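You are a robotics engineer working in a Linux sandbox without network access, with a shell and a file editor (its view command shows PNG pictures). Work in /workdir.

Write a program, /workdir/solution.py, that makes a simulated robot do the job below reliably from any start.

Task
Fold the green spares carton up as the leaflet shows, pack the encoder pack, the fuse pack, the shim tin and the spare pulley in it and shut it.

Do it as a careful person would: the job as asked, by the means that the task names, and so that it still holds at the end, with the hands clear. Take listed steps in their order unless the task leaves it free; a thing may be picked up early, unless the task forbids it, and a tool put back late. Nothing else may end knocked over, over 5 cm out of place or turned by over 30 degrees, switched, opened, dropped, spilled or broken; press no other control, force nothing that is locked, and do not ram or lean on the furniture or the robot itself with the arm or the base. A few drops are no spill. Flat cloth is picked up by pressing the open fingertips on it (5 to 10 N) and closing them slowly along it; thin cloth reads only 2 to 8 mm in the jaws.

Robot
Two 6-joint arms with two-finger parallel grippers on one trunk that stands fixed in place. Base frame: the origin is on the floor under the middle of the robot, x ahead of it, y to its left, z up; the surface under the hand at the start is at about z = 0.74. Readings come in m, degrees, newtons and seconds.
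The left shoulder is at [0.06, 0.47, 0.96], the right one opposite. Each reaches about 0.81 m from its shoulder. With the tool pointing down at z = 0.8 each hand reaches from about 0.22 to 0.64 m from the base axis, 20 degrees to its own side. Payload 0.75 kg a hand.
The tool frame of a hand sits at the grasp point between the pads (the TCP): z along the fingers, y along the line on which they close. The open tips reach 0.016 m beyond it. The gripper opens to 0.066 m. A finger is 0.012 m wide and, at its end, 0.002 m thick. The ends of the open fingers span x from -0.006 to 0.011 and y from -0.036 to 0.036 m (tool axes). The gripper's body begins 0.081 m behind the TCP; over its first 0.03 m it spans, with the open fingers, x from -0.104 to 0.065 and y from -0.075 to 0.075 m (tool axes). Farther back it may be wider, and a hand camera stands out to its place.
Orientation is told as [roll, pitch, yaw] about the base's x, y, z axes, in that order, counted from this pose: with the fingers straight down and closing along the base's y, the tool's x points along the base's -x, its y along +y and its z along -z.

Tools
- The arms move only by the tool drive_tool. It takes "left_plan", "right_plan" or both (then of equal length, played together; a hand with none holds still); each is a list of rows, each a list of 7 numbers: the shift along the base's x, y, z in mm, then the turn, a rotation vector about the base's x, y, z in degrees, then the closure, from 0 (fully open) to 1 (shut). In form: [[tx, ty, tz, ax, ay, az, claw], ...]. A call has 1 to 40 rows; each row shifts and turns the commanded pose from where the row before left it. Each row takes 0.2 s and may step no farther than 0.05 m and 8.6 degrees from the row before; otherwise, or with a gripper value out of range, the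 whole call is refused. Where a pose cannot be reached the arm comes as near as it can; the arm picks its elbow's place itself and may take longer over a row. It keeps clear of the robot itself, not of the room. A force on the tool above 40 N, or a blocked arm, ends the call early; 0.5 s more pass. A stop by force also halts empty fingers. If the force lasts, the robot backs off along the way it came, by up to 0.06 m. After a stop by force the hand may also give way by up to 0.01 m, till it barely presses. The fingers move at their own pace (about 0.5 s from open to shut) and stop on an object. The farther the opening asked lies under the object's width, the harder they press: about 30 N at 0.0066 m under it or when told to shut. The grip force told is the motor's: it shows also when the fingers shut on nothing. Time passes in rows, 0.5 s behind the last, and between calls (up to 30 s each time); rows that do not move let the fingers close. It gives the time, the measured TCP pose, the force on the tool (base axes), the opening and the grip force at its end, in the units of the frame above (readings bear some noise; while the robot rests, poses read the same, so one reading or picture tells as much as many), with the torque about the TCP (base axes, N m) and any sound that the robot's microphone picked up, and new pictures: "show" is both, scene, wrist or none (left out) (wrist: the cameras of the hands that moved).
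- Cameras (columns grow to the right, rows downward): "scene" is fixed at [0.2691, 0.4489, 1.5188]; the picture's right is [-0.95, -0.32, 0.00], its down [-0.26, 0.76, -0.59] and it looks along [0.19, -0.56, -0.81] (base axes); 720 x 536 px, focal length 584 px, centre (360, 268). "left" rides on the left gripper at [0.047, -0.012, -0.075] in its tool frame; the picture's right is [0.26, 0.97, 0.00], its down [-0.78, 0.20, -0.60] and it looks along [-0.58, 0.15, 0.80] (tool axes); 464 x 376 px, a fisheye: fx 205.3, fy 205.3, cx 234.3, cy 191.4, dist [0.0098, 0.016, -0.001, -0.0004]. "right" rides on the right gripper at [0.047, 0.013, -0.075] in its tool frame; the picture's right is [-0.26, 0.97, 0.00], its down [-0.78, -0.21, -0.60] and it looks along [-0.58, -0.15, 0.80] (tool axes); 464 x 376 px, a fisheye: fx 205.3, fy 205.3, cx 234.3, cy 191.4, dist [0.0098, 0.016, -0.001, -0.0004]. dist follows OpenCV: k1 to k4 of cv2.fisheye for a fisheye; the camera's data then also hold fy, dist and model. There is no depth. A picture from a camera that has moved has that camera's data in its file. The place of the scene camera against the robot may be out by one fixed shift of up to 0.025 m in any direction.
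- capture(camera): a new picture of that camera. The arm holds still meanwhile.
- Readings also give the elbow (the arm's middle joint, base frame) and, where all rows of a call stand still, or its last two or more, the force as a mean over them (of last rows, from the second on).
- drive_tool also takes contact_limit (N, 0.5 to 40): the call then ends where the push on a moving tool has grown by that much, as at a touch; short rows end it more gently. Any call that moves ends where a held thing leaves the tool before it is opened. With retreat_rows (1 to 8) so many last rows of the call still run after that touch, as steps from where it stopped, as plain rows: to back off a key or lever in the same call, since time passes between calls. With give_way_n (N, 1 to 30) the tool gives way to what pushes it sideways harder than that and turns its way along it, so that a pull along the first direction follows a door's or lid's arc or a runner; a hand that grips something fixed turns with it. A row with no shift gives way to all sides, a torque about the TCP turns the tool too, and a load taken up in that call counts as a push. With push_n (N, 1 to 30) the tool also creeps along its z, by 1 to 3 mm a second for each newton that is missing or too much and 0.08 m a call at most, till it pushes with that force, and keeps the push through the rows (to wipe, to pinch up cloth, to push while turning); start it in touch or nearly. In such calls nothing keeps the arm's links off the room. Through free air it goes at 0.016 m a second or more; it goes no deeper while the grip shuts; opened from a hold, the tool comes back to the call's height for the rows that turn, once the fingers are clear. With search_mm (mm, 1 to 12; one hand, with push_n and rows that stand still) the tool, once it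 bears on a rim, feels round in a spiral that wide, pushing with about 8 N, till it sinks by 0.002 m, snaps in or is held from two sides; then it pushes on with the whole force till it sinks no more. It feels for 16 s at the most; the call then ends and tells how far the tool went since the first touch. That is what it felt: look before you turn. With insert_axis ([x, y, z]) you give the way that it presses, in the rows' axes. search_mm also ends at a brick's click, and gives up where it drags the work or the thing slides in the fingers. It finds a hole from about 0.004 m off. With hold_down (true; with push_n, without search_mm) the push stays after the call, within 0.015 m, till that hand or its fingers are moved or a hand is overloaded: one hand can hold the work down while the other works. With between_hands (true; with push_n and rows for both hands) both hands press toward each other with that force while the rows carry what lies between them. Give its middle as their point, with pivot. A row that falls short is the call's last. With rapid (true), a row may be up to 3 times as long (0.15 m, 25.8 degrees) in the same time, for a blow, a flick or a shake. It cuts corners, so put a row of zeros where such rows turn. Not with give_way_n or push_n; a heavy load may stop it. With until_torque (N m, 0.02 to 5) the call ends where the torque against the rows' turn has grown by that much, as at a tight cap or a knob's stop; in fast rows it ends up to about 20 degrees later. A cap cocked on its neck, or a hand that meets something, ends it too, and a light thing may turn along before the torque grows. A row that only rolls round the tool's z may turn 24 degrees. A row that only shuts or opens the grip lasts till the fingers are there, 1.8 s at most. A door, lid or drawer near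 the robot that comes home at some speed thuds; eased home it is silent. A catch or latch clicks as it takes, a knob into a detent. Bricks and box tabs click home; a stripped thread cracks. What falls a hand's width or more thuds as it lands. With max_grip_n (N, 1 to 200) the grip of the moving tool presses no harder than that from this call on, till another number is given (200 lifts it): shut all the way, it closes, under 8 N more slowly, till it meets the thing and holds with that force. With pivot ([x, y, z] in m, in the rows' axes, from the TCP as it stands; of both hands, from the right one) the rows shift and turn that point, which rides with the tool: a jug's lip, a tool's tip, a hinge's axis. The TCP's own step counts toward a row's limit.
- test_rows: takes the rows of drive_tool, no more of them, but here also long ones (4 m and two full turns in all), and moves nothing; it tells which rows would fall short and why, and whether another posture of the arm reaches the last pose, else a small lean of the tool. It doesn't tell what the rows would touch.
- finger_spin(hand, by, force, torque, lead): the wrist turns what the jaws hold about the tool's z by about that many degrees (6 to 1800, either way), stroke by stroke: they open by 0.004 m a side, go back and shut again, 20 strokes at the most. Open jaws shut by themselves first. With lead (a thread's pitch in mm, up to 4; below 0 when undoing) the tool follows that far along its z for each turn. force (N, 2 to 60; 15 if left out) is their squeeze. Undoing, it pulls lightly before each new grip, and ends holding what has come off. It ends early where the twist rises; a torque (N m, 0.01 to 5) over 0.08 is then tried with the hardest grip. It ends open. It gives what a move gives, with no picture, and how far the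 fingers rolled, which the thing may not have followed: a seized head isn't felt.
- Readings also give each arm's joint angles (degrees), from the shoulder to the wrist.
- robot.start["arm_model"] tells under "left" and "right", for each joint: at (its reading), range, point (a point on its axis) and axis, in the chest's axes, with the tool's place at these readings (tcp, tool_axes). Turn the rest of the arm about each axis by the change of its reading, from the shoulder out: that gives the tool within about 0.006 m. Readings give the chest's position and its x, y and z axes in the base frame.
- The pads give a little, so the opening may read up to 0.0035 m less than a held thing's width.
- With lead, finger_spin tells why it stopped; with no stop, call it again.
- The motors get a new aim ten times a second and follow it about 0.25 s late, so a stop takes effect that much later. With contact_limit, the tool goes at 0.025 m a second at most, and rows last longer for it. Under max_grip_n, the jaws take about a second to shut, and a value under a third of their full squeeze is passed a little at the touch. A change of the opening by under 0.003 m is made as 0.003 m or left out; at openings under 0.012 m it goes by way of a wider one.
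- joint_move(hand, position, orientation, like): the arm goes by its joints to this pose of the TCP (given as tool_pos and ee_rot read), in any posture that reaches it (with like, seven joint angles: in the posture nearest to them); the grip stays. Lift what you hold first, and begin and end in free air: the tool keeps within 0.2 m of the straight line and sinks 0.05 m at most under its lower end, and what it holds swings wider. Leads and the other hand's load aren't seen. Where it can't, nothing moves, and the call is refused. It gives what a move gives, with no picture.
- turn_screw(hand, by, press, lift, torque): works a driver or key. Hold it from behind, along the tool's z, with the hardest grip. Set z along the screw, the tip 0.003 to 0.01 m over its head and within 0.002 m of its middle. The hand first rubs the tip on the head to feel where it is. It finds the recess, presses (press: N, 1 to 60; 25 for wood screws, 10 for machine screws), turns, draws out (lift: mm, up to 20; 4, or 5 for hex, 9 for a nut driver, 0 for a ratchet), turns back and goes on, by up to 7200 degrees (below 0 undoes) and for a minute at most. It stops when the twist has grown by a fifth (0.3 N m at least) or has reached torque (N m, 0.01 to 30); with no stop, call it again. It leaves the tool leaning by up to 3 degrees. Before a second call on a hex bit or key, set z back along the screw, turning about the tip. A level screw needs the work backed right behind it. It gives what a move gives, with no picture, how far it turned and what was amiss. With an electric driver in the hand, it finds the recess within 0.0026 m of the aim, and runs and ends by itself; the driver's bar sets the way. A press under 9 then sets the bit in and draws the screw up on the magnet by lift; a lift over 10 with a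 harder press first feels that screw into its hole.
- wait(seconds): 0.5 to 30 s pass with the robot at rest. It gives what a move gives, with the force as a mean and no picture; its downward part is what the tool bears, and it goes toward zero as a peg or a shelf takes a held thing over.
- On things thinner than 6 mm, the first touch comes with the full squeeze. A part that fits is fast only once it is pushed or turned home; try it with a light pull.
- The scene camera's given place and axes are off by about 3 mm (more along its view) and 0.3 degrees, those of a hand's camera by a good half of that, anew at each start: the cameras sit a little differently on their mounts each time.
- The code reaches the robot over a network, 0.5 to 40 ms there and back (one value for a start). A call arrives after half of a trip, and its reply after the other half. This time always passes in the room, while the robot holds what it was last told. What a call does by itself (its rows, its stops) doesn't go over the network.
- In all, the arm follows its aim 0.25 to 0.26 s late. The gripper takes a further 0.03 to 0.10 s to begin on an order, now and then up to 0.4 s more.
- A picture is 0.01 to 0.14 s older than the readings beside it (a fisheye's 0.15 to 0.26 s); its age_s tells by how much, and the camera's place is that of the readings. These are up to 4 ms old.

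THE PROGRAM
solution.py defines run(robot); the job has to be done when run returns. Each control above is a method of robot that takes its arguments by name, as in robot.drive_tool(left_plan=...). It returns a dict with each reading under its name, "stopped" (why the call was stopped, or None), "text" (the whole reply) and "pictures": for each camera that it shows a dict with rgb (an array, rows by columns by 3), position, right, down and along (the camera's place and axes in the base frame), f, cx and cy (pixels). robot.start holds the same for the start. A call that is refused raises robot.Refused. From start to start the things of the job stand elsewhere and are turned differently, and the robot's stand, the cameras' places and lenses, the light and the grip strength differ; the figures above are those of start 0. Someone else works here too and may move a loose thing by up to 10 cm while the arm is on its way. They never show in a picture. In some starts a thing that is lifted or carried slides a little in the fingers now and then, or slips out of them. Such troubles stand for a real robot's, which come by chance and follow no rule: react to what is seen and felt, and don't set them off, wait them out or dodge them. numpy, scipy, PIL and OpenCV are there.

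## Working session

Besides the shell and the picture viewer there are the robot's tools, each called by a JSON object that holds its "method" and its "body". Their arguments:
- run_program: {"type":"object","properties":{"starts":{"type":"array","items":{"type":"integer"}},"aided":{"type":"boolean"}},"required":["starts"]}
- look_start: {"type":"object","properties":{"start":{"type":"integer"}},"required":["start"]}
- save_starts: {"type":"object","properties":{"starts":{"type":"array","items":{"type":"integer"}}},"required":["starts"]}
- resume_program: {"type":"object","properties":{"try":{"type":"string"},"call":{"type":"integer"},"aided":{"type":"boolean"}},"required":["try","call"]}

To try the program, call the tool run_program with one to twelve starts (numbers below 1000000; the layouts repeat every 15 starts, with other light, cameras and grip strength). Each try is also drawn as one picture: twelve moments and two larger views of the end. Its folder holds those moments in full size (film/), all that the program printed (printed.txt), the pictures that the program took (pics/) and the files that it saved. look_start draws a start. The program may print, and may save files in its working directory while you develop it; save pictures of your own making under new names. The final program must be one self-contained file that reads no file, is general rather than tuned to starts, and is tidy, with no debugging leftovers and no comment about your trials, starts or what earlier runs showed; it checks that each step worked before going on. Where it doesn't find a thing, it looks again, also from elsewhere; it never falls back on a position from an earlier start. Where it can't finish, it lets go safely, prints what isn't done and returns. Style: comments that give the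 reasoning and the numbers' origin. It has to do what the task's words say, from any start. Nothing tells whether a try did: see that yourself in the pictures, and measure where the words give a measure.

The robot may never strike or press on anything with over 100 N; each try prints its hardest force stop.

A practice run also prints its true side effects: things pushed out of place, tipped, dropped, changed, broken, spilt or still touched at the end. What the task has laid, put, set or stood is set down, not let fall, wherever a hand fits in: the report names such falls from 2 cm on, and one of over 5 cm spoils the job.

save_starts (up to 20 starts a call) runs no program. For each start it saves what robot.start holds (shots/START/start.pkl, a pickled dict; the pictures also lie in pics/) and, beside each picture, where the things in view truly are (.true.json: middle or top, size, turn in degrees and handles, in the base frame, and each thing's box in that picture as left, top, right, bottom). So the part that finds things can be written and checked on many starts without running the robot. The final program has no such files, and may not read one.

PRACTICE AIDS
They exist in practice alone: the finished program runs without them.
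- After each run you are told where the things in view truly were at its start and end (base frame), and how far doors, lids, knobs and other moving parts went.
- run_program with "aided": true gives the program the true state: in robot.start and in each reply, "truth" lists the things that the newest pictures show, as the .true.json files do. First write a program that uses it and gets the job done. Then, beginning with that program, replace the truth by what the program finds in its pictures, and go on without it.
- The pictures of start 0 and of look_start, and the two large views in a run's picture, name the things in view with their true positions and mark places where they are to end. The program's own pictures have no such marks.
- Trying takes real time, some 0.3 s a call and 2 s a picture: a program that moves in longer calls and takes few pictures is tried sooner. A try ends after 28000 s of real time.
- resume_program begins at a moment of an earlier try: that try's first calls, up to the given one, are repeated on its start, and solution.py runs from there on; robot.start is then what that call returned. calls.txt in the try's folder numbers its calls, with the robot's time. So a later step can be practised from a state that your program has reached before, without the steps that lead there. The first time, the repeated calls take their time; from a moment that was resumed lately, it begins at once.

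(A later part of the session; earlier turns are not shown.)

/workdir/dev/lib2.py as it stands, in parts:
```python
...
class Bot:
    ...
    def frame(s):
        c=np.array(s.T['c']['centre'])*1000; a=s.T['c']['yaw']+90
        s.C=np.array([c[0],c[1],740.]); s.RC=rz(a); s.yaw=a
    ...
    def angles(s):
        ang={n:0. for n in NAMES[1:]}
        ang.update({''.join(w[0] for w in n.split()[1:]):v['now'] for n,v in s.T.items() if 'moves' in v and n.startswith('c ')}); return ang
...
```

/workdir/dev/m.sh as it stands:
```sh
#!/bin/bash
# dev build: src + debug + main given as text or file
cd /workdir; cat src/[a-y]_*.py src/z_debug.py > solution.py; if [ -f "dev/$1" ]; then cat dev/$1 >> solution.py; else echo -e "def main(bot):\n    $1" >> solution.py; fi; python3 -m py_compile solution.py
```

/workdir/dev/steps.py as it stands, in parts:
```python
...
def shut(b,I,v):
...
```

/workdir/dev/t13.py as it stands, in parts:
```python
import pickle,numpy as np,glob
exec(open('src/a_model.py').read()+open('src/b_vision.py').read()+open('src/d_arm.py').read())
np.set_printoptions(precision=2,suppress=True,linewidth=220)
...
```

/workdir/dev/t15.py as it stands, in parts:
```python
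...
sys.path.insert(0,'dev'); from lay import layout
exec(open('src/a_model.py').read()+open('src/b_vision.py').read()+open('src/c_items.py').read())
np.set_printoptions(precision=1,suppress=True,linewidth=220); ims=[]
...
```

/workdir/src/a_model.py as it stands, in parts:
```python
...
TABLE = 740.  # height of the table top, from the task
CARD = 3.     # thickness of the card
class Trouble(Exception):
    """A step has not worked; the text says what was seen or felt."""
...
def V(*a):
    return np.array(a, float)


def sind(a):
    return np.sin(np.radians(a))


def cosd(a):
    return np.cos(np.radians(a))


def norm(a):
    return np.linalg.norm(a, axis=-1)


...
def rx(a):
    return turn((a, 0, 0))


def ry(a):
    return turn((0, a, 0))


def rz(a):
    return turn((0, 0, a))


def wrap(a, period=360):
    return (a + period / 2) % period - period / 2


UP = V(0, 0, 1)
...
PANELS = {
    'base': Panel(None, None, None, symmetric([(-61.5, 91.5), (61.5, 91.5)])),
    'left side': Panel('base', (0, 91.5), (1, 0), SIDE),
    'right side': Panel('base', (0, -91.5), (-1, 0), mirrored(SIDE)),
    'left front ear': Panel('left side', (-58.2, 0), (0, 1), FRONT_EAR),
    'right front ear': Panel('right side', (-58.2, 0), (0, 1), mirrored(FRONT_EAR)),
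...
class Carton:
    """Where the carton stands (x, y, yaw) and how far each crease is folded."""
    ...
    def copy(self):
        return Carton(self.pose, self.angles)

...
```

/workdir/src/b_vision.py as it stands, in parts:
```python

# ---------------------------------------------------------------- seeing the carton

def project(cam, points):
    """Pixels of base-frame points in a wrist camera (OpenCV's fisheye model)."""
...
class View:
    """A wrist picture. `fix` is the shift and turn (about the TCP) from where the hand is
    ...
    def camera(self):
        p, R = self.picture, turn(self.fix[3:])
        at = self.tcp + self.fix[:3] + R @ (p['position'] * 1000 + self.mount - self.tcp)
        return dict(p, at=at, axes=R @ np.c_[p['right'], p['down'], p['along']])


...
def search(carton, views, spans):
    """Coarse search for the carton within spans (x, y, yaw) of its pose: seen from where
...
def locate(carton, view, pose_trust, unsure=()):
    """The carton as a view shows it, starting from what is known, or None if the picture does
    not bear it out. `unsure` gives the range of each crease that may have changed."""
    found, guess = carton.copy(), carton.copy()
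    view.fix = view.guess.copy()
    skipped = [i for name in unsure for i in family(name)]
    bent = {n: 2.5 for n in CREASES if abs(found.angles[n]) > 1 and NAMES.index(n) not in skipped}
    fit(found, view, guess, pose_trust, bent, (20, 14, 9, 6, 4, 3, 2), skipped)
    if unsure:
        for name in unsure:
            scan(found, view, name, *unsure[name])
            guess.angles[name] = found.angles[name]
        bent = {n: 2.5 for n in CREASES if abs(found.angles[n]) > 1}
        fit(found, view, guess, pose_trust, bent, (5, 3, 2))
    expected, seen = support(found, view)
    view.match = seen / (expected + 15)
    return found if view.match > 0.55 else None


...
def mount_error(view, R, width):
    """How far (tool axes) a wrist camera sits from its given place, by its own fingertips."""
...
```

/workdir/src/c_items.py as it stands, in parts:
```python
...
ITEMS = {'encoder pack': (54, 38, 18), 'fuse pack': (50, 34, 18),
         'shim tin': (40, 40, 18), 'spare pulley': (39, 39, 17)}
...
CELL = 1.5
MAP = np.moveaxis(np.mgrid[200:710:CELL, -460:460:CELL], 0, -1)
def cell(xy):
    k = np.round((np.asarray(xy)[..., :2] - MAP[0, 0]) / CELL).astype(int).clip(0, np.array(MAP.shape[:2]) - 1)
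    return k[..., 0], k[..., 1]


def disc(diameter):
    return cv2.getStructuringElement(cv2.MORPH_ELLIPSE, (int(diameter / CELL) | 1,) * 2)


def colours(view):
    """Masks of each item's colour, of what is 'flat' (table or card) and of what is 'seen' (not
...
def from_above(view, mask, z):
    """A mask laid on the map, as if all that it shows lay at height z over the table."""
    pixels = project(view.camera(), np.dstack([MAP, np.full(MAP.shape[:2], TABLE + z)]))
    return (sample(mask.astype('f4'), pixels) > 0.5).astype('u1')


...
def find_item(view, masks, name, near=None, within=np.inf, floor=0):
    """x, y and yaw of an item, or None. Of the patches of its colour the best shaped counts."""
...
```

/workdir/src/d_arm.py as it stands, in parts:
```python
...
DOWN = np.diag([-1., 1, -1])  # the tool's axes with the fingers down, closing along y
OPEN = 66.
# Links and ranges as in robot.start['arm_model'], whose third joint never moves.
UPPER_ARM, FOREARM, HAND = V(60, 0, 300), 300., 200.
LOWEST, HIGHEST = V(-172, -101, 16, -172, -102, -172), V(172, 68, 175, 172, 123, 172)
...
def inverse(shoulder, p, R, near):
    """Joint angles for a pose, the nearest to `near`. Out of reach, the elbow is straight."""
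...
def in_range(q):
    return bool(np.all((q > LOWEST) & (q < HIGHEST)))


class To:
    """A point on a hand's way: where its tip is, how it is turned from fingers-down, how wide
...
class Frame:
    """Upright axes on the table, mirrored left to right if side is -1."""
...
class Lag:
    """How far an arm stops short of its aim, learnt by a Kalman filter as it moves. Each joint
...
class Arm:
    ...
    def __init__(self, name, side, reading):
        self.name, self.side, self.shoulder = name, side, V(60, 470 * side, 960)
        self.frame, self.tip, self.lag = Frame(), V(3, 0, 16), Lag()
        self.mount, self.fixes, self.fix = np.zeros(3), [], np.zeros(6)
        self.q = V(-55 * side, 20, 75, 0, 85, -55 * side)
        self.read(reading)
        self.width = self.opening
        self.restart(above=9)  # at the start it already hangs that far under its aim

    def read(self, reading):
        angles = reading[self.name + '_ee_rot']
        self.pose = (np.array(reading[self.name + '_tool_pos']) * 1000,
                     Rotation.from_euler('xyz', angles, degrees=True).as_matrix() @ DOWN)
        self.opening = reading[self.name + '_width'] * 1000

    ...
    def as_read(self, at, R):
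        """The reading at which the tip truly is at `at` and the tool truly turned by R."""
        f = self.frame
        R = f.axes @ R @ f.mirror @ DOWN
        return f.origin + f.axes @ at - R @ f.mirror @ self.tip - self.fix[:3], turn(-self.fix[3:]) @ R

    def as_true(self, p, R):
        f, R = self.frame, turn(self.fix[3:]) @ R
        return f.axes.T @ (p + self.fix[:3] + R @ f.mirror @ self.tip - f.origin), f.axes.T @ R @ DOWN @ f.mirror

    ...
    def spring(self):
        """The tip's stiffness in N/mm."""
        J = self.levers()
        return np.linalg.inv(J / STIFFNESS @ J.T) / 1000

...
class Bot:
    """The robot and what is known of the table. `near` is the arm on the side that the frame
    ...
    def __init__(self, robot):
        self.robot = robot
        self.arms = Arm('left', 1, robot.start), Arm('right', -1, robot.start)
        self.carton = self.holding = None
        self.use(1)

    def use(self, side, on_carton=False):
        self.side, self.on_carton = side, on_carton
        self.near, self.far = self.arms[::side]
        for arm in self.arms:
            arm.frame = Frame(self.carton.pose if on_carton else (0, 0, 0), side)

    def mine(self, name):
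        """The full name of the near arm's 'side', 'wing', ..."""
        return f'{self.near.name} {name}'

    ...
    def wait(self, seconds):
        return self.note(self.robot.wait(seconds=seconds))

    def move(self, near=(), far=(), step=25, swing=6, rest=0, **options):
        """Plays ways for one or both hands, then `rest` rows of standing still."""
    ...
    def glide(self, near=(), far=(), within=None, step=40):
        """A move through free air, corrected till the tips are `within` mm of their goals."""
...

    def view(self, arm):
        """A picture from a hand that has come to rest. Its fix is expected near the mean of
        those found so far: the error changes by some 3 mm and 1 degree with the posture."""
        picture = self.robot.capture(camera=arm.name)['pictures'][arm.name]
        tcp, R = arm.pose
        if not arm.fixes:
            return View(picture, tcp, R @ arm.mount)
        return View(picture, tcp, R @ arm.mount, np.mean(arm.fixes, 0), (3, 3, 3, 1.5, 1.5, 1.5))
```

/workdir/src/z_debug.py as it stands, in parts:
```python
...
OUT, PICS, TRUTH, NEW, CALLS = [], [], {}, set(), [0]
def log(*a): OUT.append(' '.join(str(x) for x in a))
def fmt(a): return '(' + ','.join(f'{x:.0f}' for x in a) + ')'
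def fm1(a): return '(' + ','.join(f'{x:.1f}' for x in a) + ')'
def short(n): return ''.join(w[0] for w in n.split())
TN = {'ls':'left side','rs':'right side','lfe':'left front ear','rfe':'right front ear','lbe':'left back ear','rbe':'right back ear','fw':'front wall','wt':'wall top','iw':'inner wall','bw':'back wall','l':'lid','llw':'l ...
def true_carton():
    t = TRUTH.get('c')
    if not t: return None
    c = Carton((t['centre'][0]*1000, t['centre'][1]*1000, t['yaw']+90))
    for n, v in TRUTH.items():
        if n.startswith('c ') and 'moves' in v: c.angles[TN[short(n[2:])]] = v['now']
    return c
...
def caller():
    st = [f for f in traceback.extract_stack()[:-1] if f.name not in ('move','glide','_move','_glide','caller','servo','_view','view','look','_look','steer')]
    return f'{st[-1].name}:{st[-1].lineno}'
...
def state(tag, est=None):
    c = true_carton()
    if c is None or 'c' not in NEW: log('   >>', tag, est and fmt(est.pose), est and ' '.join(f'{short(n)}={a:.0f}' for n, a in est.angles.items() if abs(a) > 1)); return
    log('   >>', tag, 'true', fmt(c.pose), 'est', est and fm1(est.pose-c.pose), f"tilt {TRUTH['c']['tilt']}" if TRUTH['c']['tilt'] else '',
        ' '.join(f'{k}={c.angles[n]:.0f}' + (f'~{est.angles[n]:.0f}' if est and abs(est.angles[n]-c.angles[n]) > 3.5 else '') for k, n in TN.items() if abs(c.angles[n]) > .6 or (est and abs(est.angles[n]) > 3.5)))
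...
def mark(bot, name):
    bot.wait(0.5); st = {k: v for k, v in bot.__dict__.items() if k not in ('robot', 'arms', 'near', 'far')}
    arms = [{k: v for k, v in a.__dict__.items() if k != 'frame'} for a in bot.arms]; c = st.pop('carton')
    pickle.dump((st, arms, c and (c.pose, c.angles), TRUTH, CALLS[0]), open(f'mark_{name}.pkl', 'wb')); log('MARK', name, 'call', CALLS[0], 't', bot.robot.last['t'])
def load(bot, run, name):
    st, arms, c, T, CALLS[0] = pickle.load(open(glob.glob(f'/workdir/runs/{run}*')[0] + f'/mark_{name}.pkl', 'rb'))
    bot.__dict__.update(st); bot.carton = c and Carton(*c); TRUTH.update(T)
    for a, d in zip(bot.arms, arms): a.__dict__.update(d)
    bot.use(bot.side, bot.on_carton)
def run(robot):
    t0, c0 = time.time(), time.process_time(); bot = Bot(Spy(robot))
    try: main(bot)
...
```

View /tmp/m.png

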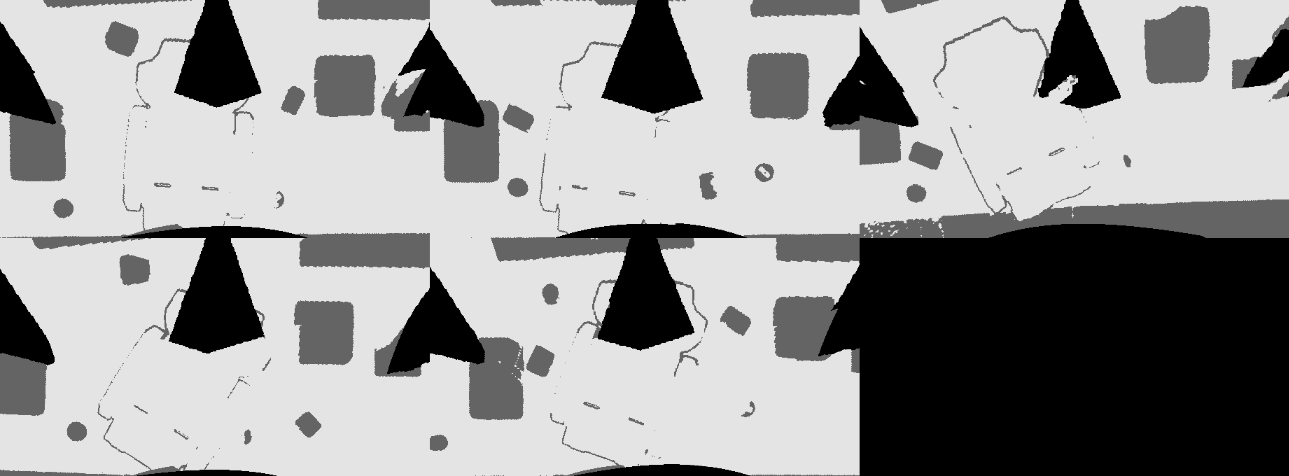

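```bash
cd /workdir; python3 - <<'E'
s=open('src/b_vision.py').read().replace("view.match > 0.55","view.match > 0.5"); open('src/b_vision.py','w').write(s)
s=open('src/c_items.py').read()
s+='''
def footprint(pose, size, grow=0):
    """Points round an item's foot."""
    length, width, _ = size
    a = np.arange(0, 360, 30)
    rim = np.c_[cosd(a), sind(a)]
    rim = (np.sign(rim) if length > width else rim) * (V(length, width) / 2 + grow)
    return pose[:2] + rim @ rz(pose[2])[:2, :2].T


def paint(image, outline):
    rows, columns = cell(outline)
    cv2.fillPoly(image, [np.c_[columns, rows].astype('i4')], 1)


def room_round(taken):
    """Each cell's distance from the nearest one that is taken."""
    return cv2.distanceTransform((taken == 0).astype('u1'), cv2.DIST_L2, 5) * CELL


class Table:
    """Where the items lie and what else stands on the table."""

    def __init__(self):
        self.items, self.packed = {}, {}
        self.seen, self.flat = np.zeros((2, *MAP.shape[:2]), 'u1')

    def take_in(self, view, side):
        """Adds a view from above by the hand on that side. Returns the items it shows."""
        masks, shown = colours(view), []
        flat = masks['flat'].astype('u1')
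        for name, size in ITEMS.items():
            pose = None if name in self.packed else find_item(view, masks, name)
            if pose is None:
                continue
            corners = [(*p, TABLE + z) for p in footprint(pose, size, 5) for z in (0, size[2])]
            cv2.fillConvexPoly(flat, cv2.convexHull(project(view.camera(), np.array(corners)).astype('i4')), 1)
            if side * pose[1] > 0 or name not in self.items:  # a hand judges best what it will pick up
                self.items[name] = pose
            shown.append(name)
        self.seen |= from_above(view, masks['seen'], 0)
        self.flat |= from_above(view, flat & masks['seen'], 0)  # parallax hides a different strip each time
        return shown

    def standing(self):
        """What stands about, without the thin rim of the card."""
        return cv2.morphologyEx(self.seen & (1 - self.flat), cv2.MORPH_OPEN, disc(9))

    def taken(self, but):
        taken = self.standing()
        for name, pose in self.items.items():
            if name != but:
                paint(taken, footprint(pose, ITEMS[name]))
        return taken

    def edge(self):
        """x of the table's near edge."""
        middle = abs(MAP[0, :, 1]) < 330
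        floor = self.standing()[:80, middle].sum(1) > 0.5 * self.seen[:80, middle].sum(1)
        return MAP[np.flatnonzero(np.r_[True, floor])[-1], 0, 0]

'''
open('src/c_items.py','w').write(s)
s=open('src/d_arm.py').read()
s=s.replace("        self.carton = self.holding = None\n","        self.table, self.carton, self.holder, self.place = Table(), None, None, None\n")
a=s.index("    def view(self, arm):")
s=s[:a]+'''    def way(self, arm, way):
        """`way` as the argument that move and glide take for that arm."""
        return {'near' if arm is self.near else 'far': way}

    def view(self, arm):
        """A picture from a hand at rest. Its fix is expected near the mean of the last ones:
        it changes by some 3 mm and a degree with the posture."""
        picture = self.robot.capture(camera=arm.name)['pictures'][arm.name]
        tcp, R = arm.pose
        if arm.fixes:
            return View(picture, tcp, R @ arm.mount, np.mean(arm.fixes[-6:], 0), (3, 3, 3, 1.5, 1.5, 1.5))
        return View(picture, tcp, R @ arm.mount, arm.fix, (7, 7, 5, 3, 3, 3))

    def look(self, arm, moved=True, unsure=()):
        """Finds the carton from where a hand is, and with it that hand's fix. `moved` tells that
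        it may have been touched since it was last seen. Returns the view."""
        view = self.view(arm)
        found = locate(self.carton, view, (6, 6, 3) if moved else (1, 1, 0.5), unsure)
        if found is None:
            shifted = self.carton.copy()
            search(shifted, [view], (108, 108, 30))
            found = locate(shifted, view, (20, 20, 6), unsure)
        if found is None:
            raise Trouble('the carton does not look as expected')
        self.carton, arm.fix = found, view.fix
        arm.fixes.append(view.fix)
        self.use(self.side, self.on_carton)
        return view

    def approach(self, arm, way, moved=True, unsure=()):
        """Goes along a way that ends near the carton and looks; again if that was not there."""
        for _ in range(3):
            self.glide(**self.way(arm, way))
            goal = arm.as_true(*arm.goal)[0]
            view = self.look(arm, moved, unsure)
            if norm(arm.as_true(*arm.goal)[0] - goal) < 20:
                return view
            way, moved = way[-1:], True
        raise Trouble('the carton is not where it was seen')

    def servo(self, way, extra=(0, 0, 0), axes=(1, 1, 1), again=0, **options):
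        """Takes the near hand through points in touch with the card. After each, `extra` force
        is added for what it still falls short along the given axes (the waist yields 5 mm to a
        newton), and the holder is braced against the push. Returns that force."""
        extra = V(*extra) * axes
        for to in way + way[-1:] * again:
            force = to.force + extra
            far = [To(force=self.holder.force(force))] if self.holder else ()
            for last in (False, False, True):
                try:
                    self.move([To(to.at, to.R, to.width, force)], far, **options)
                    break
                except Stopped as stop:  # card that slides between the fingers counts as lost
                    if last or 'left the tool' not in str(stop):
                        raise
            extra = np.clip(extra + 0.6 * self.near.spring() @ ((to.at - self.near.at) * axes) * axes, -9, 9)
            if self.holder:
                self.holder.brace()
        return extra


class Holder:
    """A hand that holds the carton where it has got hold of it."""

    def __init__(self, arm, force):
        self.arm, self.press, self.anchor, self.extra = arm, V(*force), arm.pose[0], np.zeros(3)

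    def force(self, push):
        """The table's friction takes about half of a push on the carton."""
        return self.press + self.extra - 0.5 * push * [1, 1, 0]

    def brace(self):
        drift = self.arm.frame.axes.T @ (self.anchor - self.arm.pose[0])
        self.extra[:2] = np.clip(self.extra[:2] + 0.5 * self.arm.spring()[:2, :2] @ drift[:2], -8, 8)

'''
s=s.replace("self.mount, self.fixes, self.fix = np.zeros(3), [], np.zeros(6)","self.mount, self.fixes, self.fix, self.hold_fix = np.zeros(3), [], np.zeros(6), None")
s=s.replace("self.frame, self.tip, self.lag = Frame(), V(3, 0, 16), Lag()","self.frame, self.tip, self.lag = Frame(), BETWEEN, Lag()")
s=s.replace("OPEN = 66.\n","OPEN = 66.\nBETWEEN, LOWER = V(3, 0, 16), V(3, OPEN / 2, 16)  # between the fingertips; the near one, open\n")
open('src/d_arm.py','w').write(s)
E
cat > src/e_table.py <<'E'

# ---------------------------------------------------------------- laying the table out

# Places for the left fingertips to look down from (x, y, lean away from the robot). From the
# first the two cameras see all but what the fingers hide; the others look behind them.
LOOKOUTS = [(350, 190, 0), (470, 110, 10), (330, 290, 0), (480, 250, 15), (280, 110, 0)]
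LOOKOUT_HEIGHT = 240  # over the tallest thing on the table, the 210 mm roller


def survey(bot, wanted=(), unsure=()):
    """Looks down with both hands till the carton and the wanted items have been seen."""
    missing, carton = set(wanted), None
    for x, y, lean in LOOKOUTS:
        bot.use(1)
        for arm in bot.arms:
            arm.tip = BETWEEN
        bot.glide(*([To((*arm.at[:2], max(arm.at[2], LOOKOUT_HEIGHT - 60))),
                     To((x, y * arm.side, LOOKOUT_HEIGHT), ry(-lean), OPEN)] for arm in bot.arms))
        views = [bot.view(arm) for arm in bot.arms]
        for arm, view in zip(bot.arms, views):
            if not arm.mount.any():
                arm.mount = mount_error(view, arm.pose[1], arm.opening)
                view.mount = arm.pose[1] @ arm.mount
        guess = (carton or bot.carton or Carton((400, 0, 0))).copy()
        if carton is None:
            search(guess, views, (120, 120, 42) if bot.carton else (144, 204, 66))
        for arm, view in zip(bot.arms, views):
            found = locate(carton or guess, view, (3, 3, 1) if carton else (30, 30, 10), unsure)
            if found is None:
                view.fix = view.guess
            else:
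                carton = bot.carton = found
                arm.fix = view.fix
            missing -= set(bot.table.take_in(view, arm.side))
        if carton and not missing:
            return
    raise Trouble('not found: ' + ', '.join(sorted(missing) + ['the carton'] * (carton is None)))


def choose_place(table):
    """Where the carton is folded (x, y), and the x at which it is packed and shut. Both arms
    reach all of its front near (385, 0), and all of its lid once it is drawn in to x = 295.
    The hands need a lane 370 mm wide."""
    x = max(385, table.edge() + 145)
    lane = table.standing()[(MAP[:, 0, 0] > x - 110) & (MAP[:, 0, 0] < x + 215)].sum(0)
    y = min(range(-60, 61, 10), key=lambda y: lane[abs(MAP[0, :, 1] - y) < 185].sum() + 5 * abs(y))
    return x, y, max(295, table.edge() + 80)


# Outermost points of a hand's body in tool axes: the rail's ends and both cameras.
BODY = np.array([(x, y, -78) for x in (-15, 25) for y in (-75, 75)]
                + [(x, y, z) for x, z in ((66, -72), (66, -105), (-105, -90), (-105, -140)) for y in (-28, 28)])


def within_reach(arm, at, R):
    """Whether a hand can stand there, 25 mm short of its full reach, with its body over the
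    trays and clear of the robot's platform (x < 172, up to 90 mm over the table)."""
    p, tool = arm.as_read(V(*at), R)
    q = inverse(arm.shoulder, p, tool, V(-50 * arm.side, 20, 80, 0, 80, 0))
    body = p + BODY @ tool.T - TABLE * UP
    return (in_range(q) and 40 < q[2] < 165 and q[1] < 62 and 15 < q[4] and abs(q[5]) < 160
            and body[:, 2].min() > 35 and np.all((body[:, 0] > 185) | (body[:, 2] > 102)))


Grasp = namedtuple('Grasp', 'arm yaw lean width')
GRASP_HEIGHT = 5  # of the fingertips over an item's foot
ITEM_GRIP = 8     # N: many times an item's weight, and light on the card packs


def choose_grasp(bot, name):
    """The most upright grasp that has room for the fingers, across the narrow side if it can be."""
    pose, (length, width, _) = bot.table.items[name], ITEMS[name]
    room, options = room_round(bot.table.taken(but=name)), []
    for arm in bot.arms:
        for by in range(0, 360, 90 if length > width else 15):
            yaw, span = wrap(pose[2] + by), length if by % 180 else width
            fingers = pose[:2] + np.outer((1, -1), rz(yaw)[:2, 1]) * (span / 2 + 15)
            cost = (abs(yaw + 20 * arm.side) / 60 + 4 * (span > width) + max(0, 20 - room[cell(fingers)].min())
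                    + 6 * (arm.side * pose[1] < 0))
            options += [(cost + abs(lean) / 8, Grasp(arm, yaw, lean, span)) for lean in range(-36, 37, 12)]
    for _, grasp in sorted(options, key=lambda option: option[0]):
        if all(within_reach(grasp.arm, (*pose[:2], z), rz(grasp.yaw) @ ry(grasp.lean)) for z in (GRASP_HEIGHT, 80)):
            return grasp
    raise Trouble(f'the {name} is out of reach')


def over(xy, z, yaw, lean, width=None):
    """Fingers that lean reach a little past the item's middle, so that their pads lie on it."""
    return To(V(*xy[:2], z) - rz(yaw)[:, 0] * 7 * sind(lean), rz(yaw) @ ry(lean), width)


def transfer(bot, arm, to, height=110):
    """Brings an empty hand to a place by way of a height that clears the open carton's walls."""
    there = V(*to.at)
    bot.glide(**bot.way(arm, [To((*arm.at[:2], max(arm.at[2], height))),
                              To((*there[:2], max(there[2], height)), to.R, to.width), to]))


def pick_up(bot, name):
    """Takes an item in the fingers, looking at it from close by first. Returns the grasp."""
    bot.use(1)
    for _ in range(4):
        pose, grasp = bot.table.items[name], choose_grasp(bot, name)
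        arm, (_, yaw, lean, width) = grasp.arm, grasp
        arm.tip = BETWEEN
        transfer(bot, arm, over(pose, 60, yaw, lean, OPEN))
        view = bot.view(arm)
        seen = find_item(view, colours(view), name, pose, 140)
        if seen is None:
            survey(bot, [name])
            continue
        turned = wrap(seen[2] - pose[2], 180) if 'pack' in name else 0
        bot.table.items[name] = seen
        if norm(seen[:2] - pose[:2]) < 22 and abs(turned) < 15:
            break
    else:
        raise Trouble(f'the {name} is not where it was seen')
    arm.fix, yaw = view.fix, yaw + turned
    bot.glide(**bot.way(arm, [over(seen, 27, yaw, lean, min(OPEN, width + 22))]), within=2)
    bot.move(**bot.way(arm, [over(seen, GRASP_HEIGHT, yaw, lean)]), step=8, rest=1)
    if arm.at[2] > GRASP_HEIGHT + 7:
        raise Trouble(f'the fingers do not get down beside the {name}')
    bot.move(**bot.way(arm, [To(width=0)]), rest=4, max_grip_n=ITEM_GRIP)
    check_held(arm, name, width)
    return Grasp(arm, yaw, lean, width)


def check_held(arm, name, width):
    if not width - 6 < arm.opening < width + 4:  # the pads give by up to 3.5 mm
        raise Trouble(f'the {name} is not in the fingers')


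def set_down(bot, name, grasp, xy, yaw, floor, gap):
    """Lowers the held item on to a surface and lets go by `gap` only when it stands there."""
    arm = grasp.arm
    bot.glide(**bot.way(arm, [over(xy, floor + GRASP_HEIGHT + 24, yaw, grasp.lean)]), within=2, step=15)
    check_held(arm, name, grasp.width)
    down = over(xy, floor + GRASP_HEIGHT - 1, yaw, grasp.lean)
    down.force = -2 * UP
    bot.move(**bot.way(arm, [down]), step=6, rest=2)
    height = arm.at[2] - floor - GRASP_HEIGHT
    bot.move(**bot.way(arm, [To(width=min(OPEN, arm.opening + gap))]), rest=2, max_grip_n=200)
    bot.move(**bot.way(arm, [To(arm.at + 25 * UP)]), step=10)
    return height


def kept_clear(bot):
    """The lane that the hands work in and all that the blank sweeps on its way there."""
    taken = (abs(MAP[..., 1] - bot.place[1]) < 200).astype('u1')
    for share in np.linspace(0, 1, 8):
        pose = bot.carton.pose + share * (V(*bot.place[:2], 0) - bot.carton.pose)
        for panel in PANELS.values():
            paint(taken, pose[:2] + np.array(panel.outline) @ rz(pose[2])[:2, :2].T)
    return taken


def lay_aside(bot, name):
    """Moves an item that is in the way to the nearest free spot, square to the robot."""
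    lane = room_round(kept_clear(bot))
    if lane[cell(bot.table.items[name])] > 35:
        return
    grasp = pick_up(bot, name)
    arm, pose = grasp.arm, bot.table.items[name]
    room = room_round(bot.table.taken(but=name) | (1 - bot.table.seen))
    x, y = MAP[::6, ::6, 0], MAP[::6, ::6, 1]
    cost = norm(MAP[::6, ::6] - pose[:2]) + 20 * np.maximum(0, 65 - room[::6, ::6])
    cost[(lane[::6, ::6] < 48) | (x < bot.table.edge() + 50) | (y * arm.side < 0) | (abs(y) > 360)] = np.inf
    square_on = 0 if grasp.width == ITEMS[name][1] else 90
    yaw = grasp.yaw - wrap(grasp.yaw - square_on, 180) if 'pack' in name else grasp.yaw
    spots = MAP[::6, ::6].reshape(-1, 2)[np.argsort(cost, None)[:np.isfinite(cost).sum()]]
    spot, yaw = next(((s, w) for s in spots for w in (yaw, grasp.yaw)
                      if within_reach(arm, (*s, GRASP_HEIGHT), rz(w) @ ry(grasp.lean))
                      and within_reach(arm, (*s, 80), np.eye(3))), (pose[:2], grasp.yaw))
    high = GRASP_HEIGHT + 40  # over the trays' rims
    bot.glide(**bot.way(arm, [over(pose, high, grasp.yaw, grasp.lean), over(spot, high, yaw, grasp.lean)]), step=22)
    set_down(bot, name, grasp, spot, yaw, 0, 18)
    bot.table.items[name] = V(*spot, pose[2] + yaw - grasp.yaw)
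    if lane[cell(spot)] < 35:
        raise Trouble(f'there is no free spot for the {name}')


# ---------------------------------------------------------------- holding the carton

SLANT = rx(-45)             # near hand: the lower finger can slide under a flap
PRESS = rx(30) @ rz(-90)    # far hand: both fingertips down, the body out of the way


def press_down(bot, at, force, width=None, R=None):
    """Sets the far fingertips on card that lies on the table, wherever they meet it."""
    arm = bot.far
    bot.glide(far=[To(V(*at) + 9 * UP, R, width)], within=2.5)
    bot.move(far=[To(at, force=-6 * UP)], step=5, rest=1)
    for _ in range(3):
        here = arm.at
        bot.move(far=[To(here, force=-force * UP)], rest=1)
        if here[2] - arm.at[2] < 2:
            break
    if abs(arm.at[2] - at[2]) > 9:
        raise Trouble('the holding fingers do not rest on the card')
    bot.holder = Holder(arm, -force * UP)


def hold(bot, u, v, force=14, look=True, unsure=()):
    """The far hand presses the carton on the table. While the carton lies tilted on a finger
    it cannot be measured, and the hand's last fix for this attitude is used."""
    arm = bot.far
    arm.tip = BETWEEN
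    way = [To((u, v - 10, 90), PRESS, OPEN), To((u, v, 35))]
    if look:
        bot.approach(arm, way, unsure=unsure)
        arm.hold_fix = arm.fix
    else:
        arm.fix = arm.hold_fix
        bot.glide(far=way)
    press_down(bot, (u, v, CARD), force)


def let_go(bot, height=90):
    """The holder takes its force off before it rises, so that it doesn't drag the carton."""
    if bot.holder:
        bot.holder, here = None, bot.far.at
        bot.move(far=[To(here), To(here + 9 * UP)], step=3)
        bot.glide(far=[To(V(*here[:2], height) - V(0, 10, 0))])


def work_from(bot, side, height=130):
    """Makes the hand on that side the near one, with both hands out of each other's way."""
    let_go(bot)
    bot.use(side, on_carton=True)
    for arm in bot.arms:
        arm.tip = BETWEEN
    bot.glide(*([To((*arm.at[:2], max(arm.at[2], height - 30))), To((0, 150 * s, height), rx(-30 * s), OPEN)]
                for arm, s in ((bot.near, 1), (bot.far, -1))))


def slide(bot, pose, v=0):
    """Slides the carton to a pose by two fingertips; they grip the card better than the table does."""
    for _ in range(4):
        hold(bot, 0, v, 12)
        arm, old = bot.far, Frame(bot.carton.pose, bot.side)
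        new = Frame(pose, bot.side)
        R = old.axes.T @ new.axes
        goal = old.axes.T @ (new.origin - old.origin) + R @ arm.at
        pull = 4 * (goal - arm.at) / max(norm(goal - arm.at), 10)
        for _ in range(3):
            bot.move(far=[To(goal, R @ PRESS, force=pull - 12 * UP)], step=10, swing=3, rest=1)
            short = (goal - arm.at) * [1, 1, 0]
            if norm(short) < 5:
                break
            pull = np.clip(pull + 0.7 * arm.spring() @ short * [1, 1, 0], -9, 9)
        bot.carton.pose = V(*(pose[:2] - (old.axes @ short)[:2]), pose[2])
        bot.use(bot.side, on_carton=True)
        let_go(bot, 50)
        bot.look(arm)
        if norm(bot.carton.pose[:2] - pose[:2]) < 14 and abs(bot.carton.pose[2] - pose[2]) < 4:
            return
    raise Trouble('the carton does not slide into place')


def lay_out(bot):
    work_from(bot, -1 if bot.carton.pose[1] > bot.place[1] - 20 else 1)
    pose = V(*bot.place[:2], 0)
    if norm(bot.carton.pose[:2] - pose[:2]) > 12 or abs(bot.carton.pose[2]) > 3:
        slide(bot, pose)

E
cat > src/f_front.py <<'E'

# ---------------------------------------------------------------- folding: sides and front

# Card springs back: a crease keeps some 0.6 of the angle it was held at, and takes about ten
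# seconds to get there. So each is folded past its right angle, as far as it goes, and held.
DWELL = 9
KEEPS = 0.6


def check_fold(bot, name, least, span=(0, 100)):
    bot.look(bot.near, unsure={name: span})
    if bot.carton.angles[name] < least:
        raise Trouble(f'the {name} stands at {bot.carton.angles[name]:.0f} degrees only')


def round_u(angle, radius, hinge=91.5):
    """A point on the left side's swing, the way out from its hinge and the way on."""
    out = V(0, cosd(angle), sind(angle))
    return V(0, hinge, CARD / 2) + radius * out, out, np.cross((1, 0, 0), out)


def prise_up(bot):
    """No finger gets under flat card, and friction on a flap's edge is too weak to crease it.
    So the far flap is pinned and the whole blank lifted by its near edge: the long lever creases
    the far flap, and the near finger ends under the near one."""
    arm = bot.near
    hold(bot, 0, -104)
    arm.tip = LOWER
    bot.approach(arm, [To((0, 150, 80), SLANT, OPEN), To((0, 146, 22))])
    slant_fix = arm.fix
    bot.approach(arm, [To((0, 146, 22), rx(-5))], moved=False)  # upright, the tip keeps the edge
    edge = V(0, 135.3, 0)
    bot.glide([To(edge + (0, 4, 7))], within=2)
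    bot.move([To(edge + (0, 4, -1), force=-UP)], step=4)
    away = arm.frame.axes.T @ (arm.pose[0] - arm.shoulder) * [1, 1, 0]
    away *= 1.2 / norm(away)  # pushing along the arm, where it is stiff

    def poke(angle):
        at, out, on = round_u(angle, 226.8, -91.5)
        return To(at, force=away - 6 * out + on)

    def lift(angle):
        at, _, on = round_u(angle, 214, -91.5)
        return To(at, force=on)

    bot.move([To(edge, force=away + (0, -6, -2))], step=4, rest=1)
    bot.move([poke(a) for a in (0, 0.5, 1, 2, 3, 5, 8, 12, 16, 20, 24, 28)], step=8)
    bot.wait(4)
    bot.move([poke(a) for a in (24, 20, 16, 12)] + [To(poke(12).at), To(round_u(12, 245, -91.5)[0])], step=12)
    arm.fix = slant_fix
    bot.glide([To((0, 155, 25), SLANT), To((0, 146, 12))], step=15)
    bot.move([To((0, 140, 5)), To((0, 123, 4))] + [lift(a) for a in (10, 20, 30, 36, 42)], step=12)
    bot.wait(5)
    bot.move([lift(a) for a in (30, 20, 10)] + [To((0, 123, 2))], step=15)
    let_go(bot, 50)
    bot.carton.angles[f'{bot.far.name} side'] = 42 * KEEPS * 0.9
    hold(bot, 0, -15, look=False)


def fold_side(bot):
    arm, name, other = bot.near, bot.mine('side'), f'{bot.far.name} side'
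    if bot.carton.angles[name] < 10:
        prise_up(bot)
    else:
        hold(bot, 0, -15, unsure={name: (0, 70)})
        arm.tip = LOWER
        bot.approach(arm, [To((0, 150, 80), SLANT, OPEN), To((0, 146, 22))], moved=False)
        bot.glide([To((0, 142, 7))], within=2)
        bot.move([To((0, 139, 2)), To((0, 125, 3))], step=6)

    def push(angle, radius=32, force=4):
        at, _, on = round_u(angle, radius)
        return To(at, force=force * on)

    bot.move([push(a) for a in np.linspace(15, 110, 7)], step=10)
    bot.servo([push(a, 31) for a in (120, 128, 130)])  # at 135 the ears meet the walls
    bot.wait(DWELL + 2)
    bot.move([push(a, 33, 0) for a in range(120, 50, -15)] + [To((0, 120, 30))], step=10)
    bot.glide([To((0, 140, 70))])
    bot.carton.angles[name] = 80
    bot.look(arm, unsure={name: (0, 96), other: (0, 96)})
    if bot.carton.angles[name] < 70:
        raise Trouble(f'the {name} has not stayed up')


def fold_front_ear(bot):
    """The ear is taken in the fork of the fingers, low down, and the wrist rolls with it. Pushed
    at its top, it would bend the side in instead."""
    arm, name, width = bot.near, bot.mine('front ear'), 28
    if not bot.holder:
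        hold(bot, 10, -35)
    arm.tip = V(3, width / 2, 16)

    def push(angle, force=0, back=0, z=12):
        along, on = V(-cosd(angle), -sind(angle), 0), V(sind(angle), -cosd(angle), 0)
        roll = 0.7 * angle
        at = V(-58.2, 92.5, z) + 42 * along - on * (1.5 + 9 * sind(angle - roll) + back)
        return To(at, rz(roll), width, force * on)

    start = max(0, bot.carton.angles[name] - 5)
    bot.approach(arm, [push(start, back=12, z=85), push(start, back=12, z=58)], moved=False)
    bot.glide([push(start, back=12, z=52)], within=2.5)
    bot.move([push(start, back=12), push(start, 1)], step=12)
    bot.move([push(a, 2) for a in np.arange(start + 10, 99, 15)], step=10, swing=8)
    bot.servo([push(104, 2)], again=1)  # the side leans in with it, which folds it to some 135
    bot.wait(DWELL)
    bot.move([push(89), push(74), push(60, back=8)], step=12, swing=8)
    bot.glide([push(60, back=8, z=70)], step=20)
    check_fold(bot, name, 62)


def raise_front_wall(bot):
    """The far hand lifts the carton by its side, for the near finger to get under the front."""
    near, far, R = bot.near, bot.far, rx(-48)
    if far.hold_fix is None:
        hold(bot, 10, -35)
    let_go(bot)
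    near.tip, far.tip = LOWER, BETWEEN
    side = bot.carton.angles[f'{far.name} side']

    def pinch(lift, radius=24, width=0):
        tilt = ry(lift / 4.2)  # the carton rocks on its lid's end
        at = V(200, 0, 0) + tilt @ V(-235, -91.5 - radius * cosd(side), 1.5 + radius * sind(side))
        return To(at, tilt @ rx(90 - side + min(lift / 3, 6)), width)

    under = V(-140, 72, 4)
    bot.approach(far, [pinch(0, 95, 33), pinch(0, 62, 33)])
    bot.approach(near, [To(under + (0, 30, 90), R, OPEN), To(under + (0, 28, 22))], moved=False)
    bot.glide([To(under + (0, 26, 8))], [pinch(0, 52, 33)], within=2)
    bot.move(far=[pinch(0, width=33), pinch(0)], step=15, rest=3, max_grip_n=20)
    bot.move(far=[pinch(28)], step=10, rest=1)
    bot.move([To(under + (0, 25, 2)), To(under)], step=10)
    bot.move(far=[pinch(2), pinch(2, width=33)], step=12, rest=2, max_grip_n=200)
    bot.move(far=[pinch(0, 80, 33)], step=15)
    hold(bot, 60, -25, 15, look=False)
    bot.look(near, unsure={'front wall': (0, 24)})

    def push(angle, force=3.5):
        out, on = V(-cosd(angle), 0, sind(angle)), V(sind(angle), 0, cosd(angle))
        return To(V(-61.5 - 12, 72, 1.5 - 12) + 72 * out - 1.5 * on, force=force * on)  # the tip reaches past the edge

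    bot.move([push(a) for a in (20, 30, 45, 60)], step=10)
    bot.servo([push(a) for a in (75, 86, 88)])  # past 90 it would shut the sides out
    bot.wait(DWELL)
    bot.move([push(a, 0) for a in (80, 65, 50, 42)], step=12)
    bot.glide([To(push(42).at + (0, 40, 25))], step=20)
    check_fold(bot, 'front wall', 40, (0, 75))


def pair(first, second, force=(0, 0, 0), lean=0):
    """The pose that puts the two fingertips at two points, with the fingers pointing down."""
    y = V(*second) - first
    z = ry(lean) @ UP
    z -= y * (y @ z) / (y @ y)
    axes = np.c_[np.cross(y, z), y, z]
    return To((V(*first) + second) / 2, axes / np.linalg.norm(axes, axis=0), min(norm(y), OPEN), force)


def hold_side_up(bot):
    """The far hand presses on the base with one fingertip and holds its side upright with the
    other, for the inner wall has to come down between the ears' roots."""
    arm = bot.far
    arm.tip = BETWEEN

    def span(z, outer, force=(0, 0, 0)):
        return pair((22, outer, z + 8), (22, -43, z), force, lean=12)

    bot.approach(arm, [span(90, -108.5), span(52, -108.5)])
    bot.glide(far=[span(48, -108.5)], within=2.5)
    press_down(bot, span(CARD, -108.5).at, 15)
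    to = span(arm.at[2] - 4, -94, (0, 1, -15))
    bot.move(far=[to], step=3, rest=2)
    bot.holder = Holder(arm, to.force)


def up_front(angle):
    """The direction of a front panel that has been folded up by that angle."""
    return V(-cosd(angle), 0, sind(angle))


def on_inner_wall(angle, radius, top):
    """A point on the inner wall's outer face, at `angle` from upright, with the front wall up."""
    return (V(-61.5, 58, 44.5) + 6.9 * up_front(90 + top) + radius * up_front(90 + angle)
            + 1.5 * up_front(angle))


def roll_inner_wall(bot):
    """The near hand's upper finger rolls the inner wall over while its lower one holds the side
    upright. Then the wrist turns, so that the jaws stand astride the double wall."""
    arm = bot.near
    let_go(bot, 60)
    hold_side_up(bot)
    arm.tip = BETWEEN
    start = bot.carton.angles['front wall']

    def rise(angle, force, back=0):
        upper = V(-61.5 - 9 - back, 58, 1.5 - 16) + 94.7 * up_front(angle)
        return pair(upper, upper + (8, 46, -46), force * up_front(angle + 90))

    def roll(angle, force, lower_v, drop, inward=0, drag=0, lower_u=8):
        upper = on_inner_wall(angle, 29, min(angle, 88))
        upper[0] += 4 if angle > 90 else -5 - max(0, 20 - angle) / 4  # the finger's edge touches
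        return pair(upper, (upper[0] + lower_u, lower_v, upper[2] - drop),
                    -force * up_front(angle) + drag * up_front(90 + angle) - V(0, inward, 0))

    def swivel(yaw, width):
        inner = on_inner_wall(120, 35, 95)
        return pair(inner, inner + width * V(-sind(yaw), cosd(yaw), 0), -4 * up_front(120) + 2 * up_front(210))

    def sink(z, width, force):
        return To((-63 + width / 2, 58, z), rz(90), width, (3, 0, -force))

    first = rise(start, 0, 8)
    bot.approach(arm, [To(first.at + (0, 35, 45), first.R, first.width), To(first.at + (0, 30, 30))], moved=False)
    bot.glide([first], within=2)
    bot.move([rise(a, 3 * (a - start) / (90 - start)) for a in np.linspace(start, 85, 4)], step=12)
    extra = bot.servo([rise(90, 3.5), roll(5, 5, 104, 46), roll(18, 5.5, 104, 45), roll(30, 6, 102, 44)])
    extra = bot.servo([roll(35, 6, 93, 42, 2), roll(50, 6, 93, 37, 2), roll(65, 6, 93, 30, 2),
                       roll(80, 6, 93, 22, 2, 0, 3), roll(92, 7, 93, 17, 2, 0, 0),
                       roll(105, 8, 93, 12, 2, 1.5, 0), roll(118, 8, 93, 8, 2, 3, 0)], extra, (1, 0, 1))
    extra = bot.servo([swivel(*a) for a in ((10, 50), (30, 56), (50, 58), (70, 58), (90, 48))], extra, step=12)
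    extra = bot.servo([sink(*a) for a in ((26, 40, 5), (20, 38, 6), (14, 38, 6), (9, 38, 4), (5, 38, 2))],
                      extra, (0, 0, 1), again=1)
    # Shut at the foot of the wall, the jaws bring the tabs over their slots.
    bot.move([To((arm.at[0] - 14, 58, 5), rz(90), 0, extra)], rest=4, max_grip_n=200)


def let_side_go(bot):
    bot.holder, here = None, bot.far.at
    bot.move(far=[To(here - V(0, 8, 0), width=OPEN), To(here + (0, -8, 9))], step=3)
    bot.glide(far=[To(here + (0, -12, 85))])


def press_tabs_home(bot):
    """With the wall still pinched, the far hand presses on its top; the tabs click into their
    slots as the pinch opens."""
    near, far = bot.near, bot.far
    let_side_go(bot)
    bot.carton.angles.update({'left side': 90, 'right side': 90, 'left front ear': 90, 'right front ear': 90,
                              'front wall': 90, 'wall top': 75, 'inner wall': 105})
    bot.approach(far, [To((-56, -60, 80), rx(20), 0)])
    bot.glide(far=[To((-56, -60, 55))], within=2)
    heard = bot.move(far=[To((-56, -60, 46), force=-f * UP) for f in (4, 4, 12, 20, 26)], step=4, rest=2)
    heard += bot.move([To(width=20)], rest=3)
    here = far.at
    bot.move(far=[To(here), To(here + 10 * UP)], step=5)
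    bot.glide([To(near.at + 70 * UP)], [To((-56, -90, 100), width=OPEN)], step=20)
    bot.carton.angles.update({'wall top': 90, 'inner wall': 90})
    if 'click' not in heard:
        raise Trouble('the tabs have not clicked')
    bot.look(near)

E
cat >> src/z_debug.py <<'E'
_l = Bot.look
def _look(s, arm, moved=True, unsure=()):
    try: return _l(s, arm, moved, unsure)
    finally:
        v = PICS[-1]['view']; PICS[-1]['args'] = (moved, unsure); c = true_carton(); rel = ''
        if c is not None and 'c' in NEW:
            PICS[-1]['true'] = (c.pose.copy(), dict(c.angles))
        state(f"#{len(PICS)-1} {caller()} {arm.name[0]} m{getattr(v,'match',0):.2f} fix{fm1(v.fix)}", s.carton)
Bot.look = _look
def steps(bot, todo):
    for name, f in todo: f(); mark(bot, name)
E
cat > dev/x3.py <<'E'
def begin(bot):
    survey(bot,ITEMS); bot.place=choose_place(bot.table); log('place',bot.place,bot.table.edge(),{k[:3]:fmt(v) for k,v in bot.table.items.items()},[fm1(a.mount) for a in bot.arms]); state('survey',bot.carton)
    for n in ITEMS: lay_aside(bot,n); log('aside',n,fmt(bot.table.items[n]))
def main(bot):
    steps(bot,[('aside',lambda:begin(bot)),('out',lambda:lay_out(bot)),
      ('side1',lambda:(work_from(bot,-1),fold_side(bot))),('side2',lambda:(work_from(bot,1),fold_side(bot))),('ear1',lambda:fold_front_ear(bot)),
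      ('ear2',lambda:(work_from(bot,-1),fold_front_ear(bot))),('front',lambda:raise_front_wall(bot)),('rolled',lambda:roll_inner_wall(bot)),('locked',lambda:press_tabs_home(bot))])
E
sed -i "s/'_look','steer')/'_look','steer','approach','check_fold','transfer')/" src/z_debug.py
python3 - <<'E'
s=open('/workdir/src/z_debug.py').read()
s=s.replace("c = st.pop('carton')\n","c = st.pop('carton'); st['table'] = st['table'].__dict__\n    st['holder'] = bot.holder and {k: v for k, v in bot.holder.__dict__.items() if k != 'arm'}\n    for d in arms: d['lag'] = d['lag'].__dict__\n")
s=s.replace("    bot.__dict__.update(st);","    bot.table.__dict__.update(st.pop('table')); h = st.pop('holder')\n    for a, d in zip(bot.arms, arms): a.lag.__dict__.update(d.pop('lag'))\n    bot.__dict__.update(st);")
s=s.replace("    bot.use(bot.side, bot.on_carton)\n","    bot.use(bot.side, bot.on_carton)\n    if h: bot.holder = Holder(bot.far, h['press']); bot.holder.__dict__.update(h)\n")
open('/workdir/src/z_debug.py','w').write(s)
E
cat > dev/o.sh <<'E'
#!/bin/bash
# o.sh RUNGLOB [regex] [from-regex]
cd /workdir; for d in $(ls -d runs/$1*); do echo "== $d"; sed -n "/${3:-.}/,\$p" $d/out.txt | grep -E "${2:-.}" | sed 's/ f(0,0,0)//g; s/-0\b\([,)]\)/0\1/g' | cut -c1-${W:-260}; done
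E
dev/m.sh x3.py
```

```text
(no output)
```

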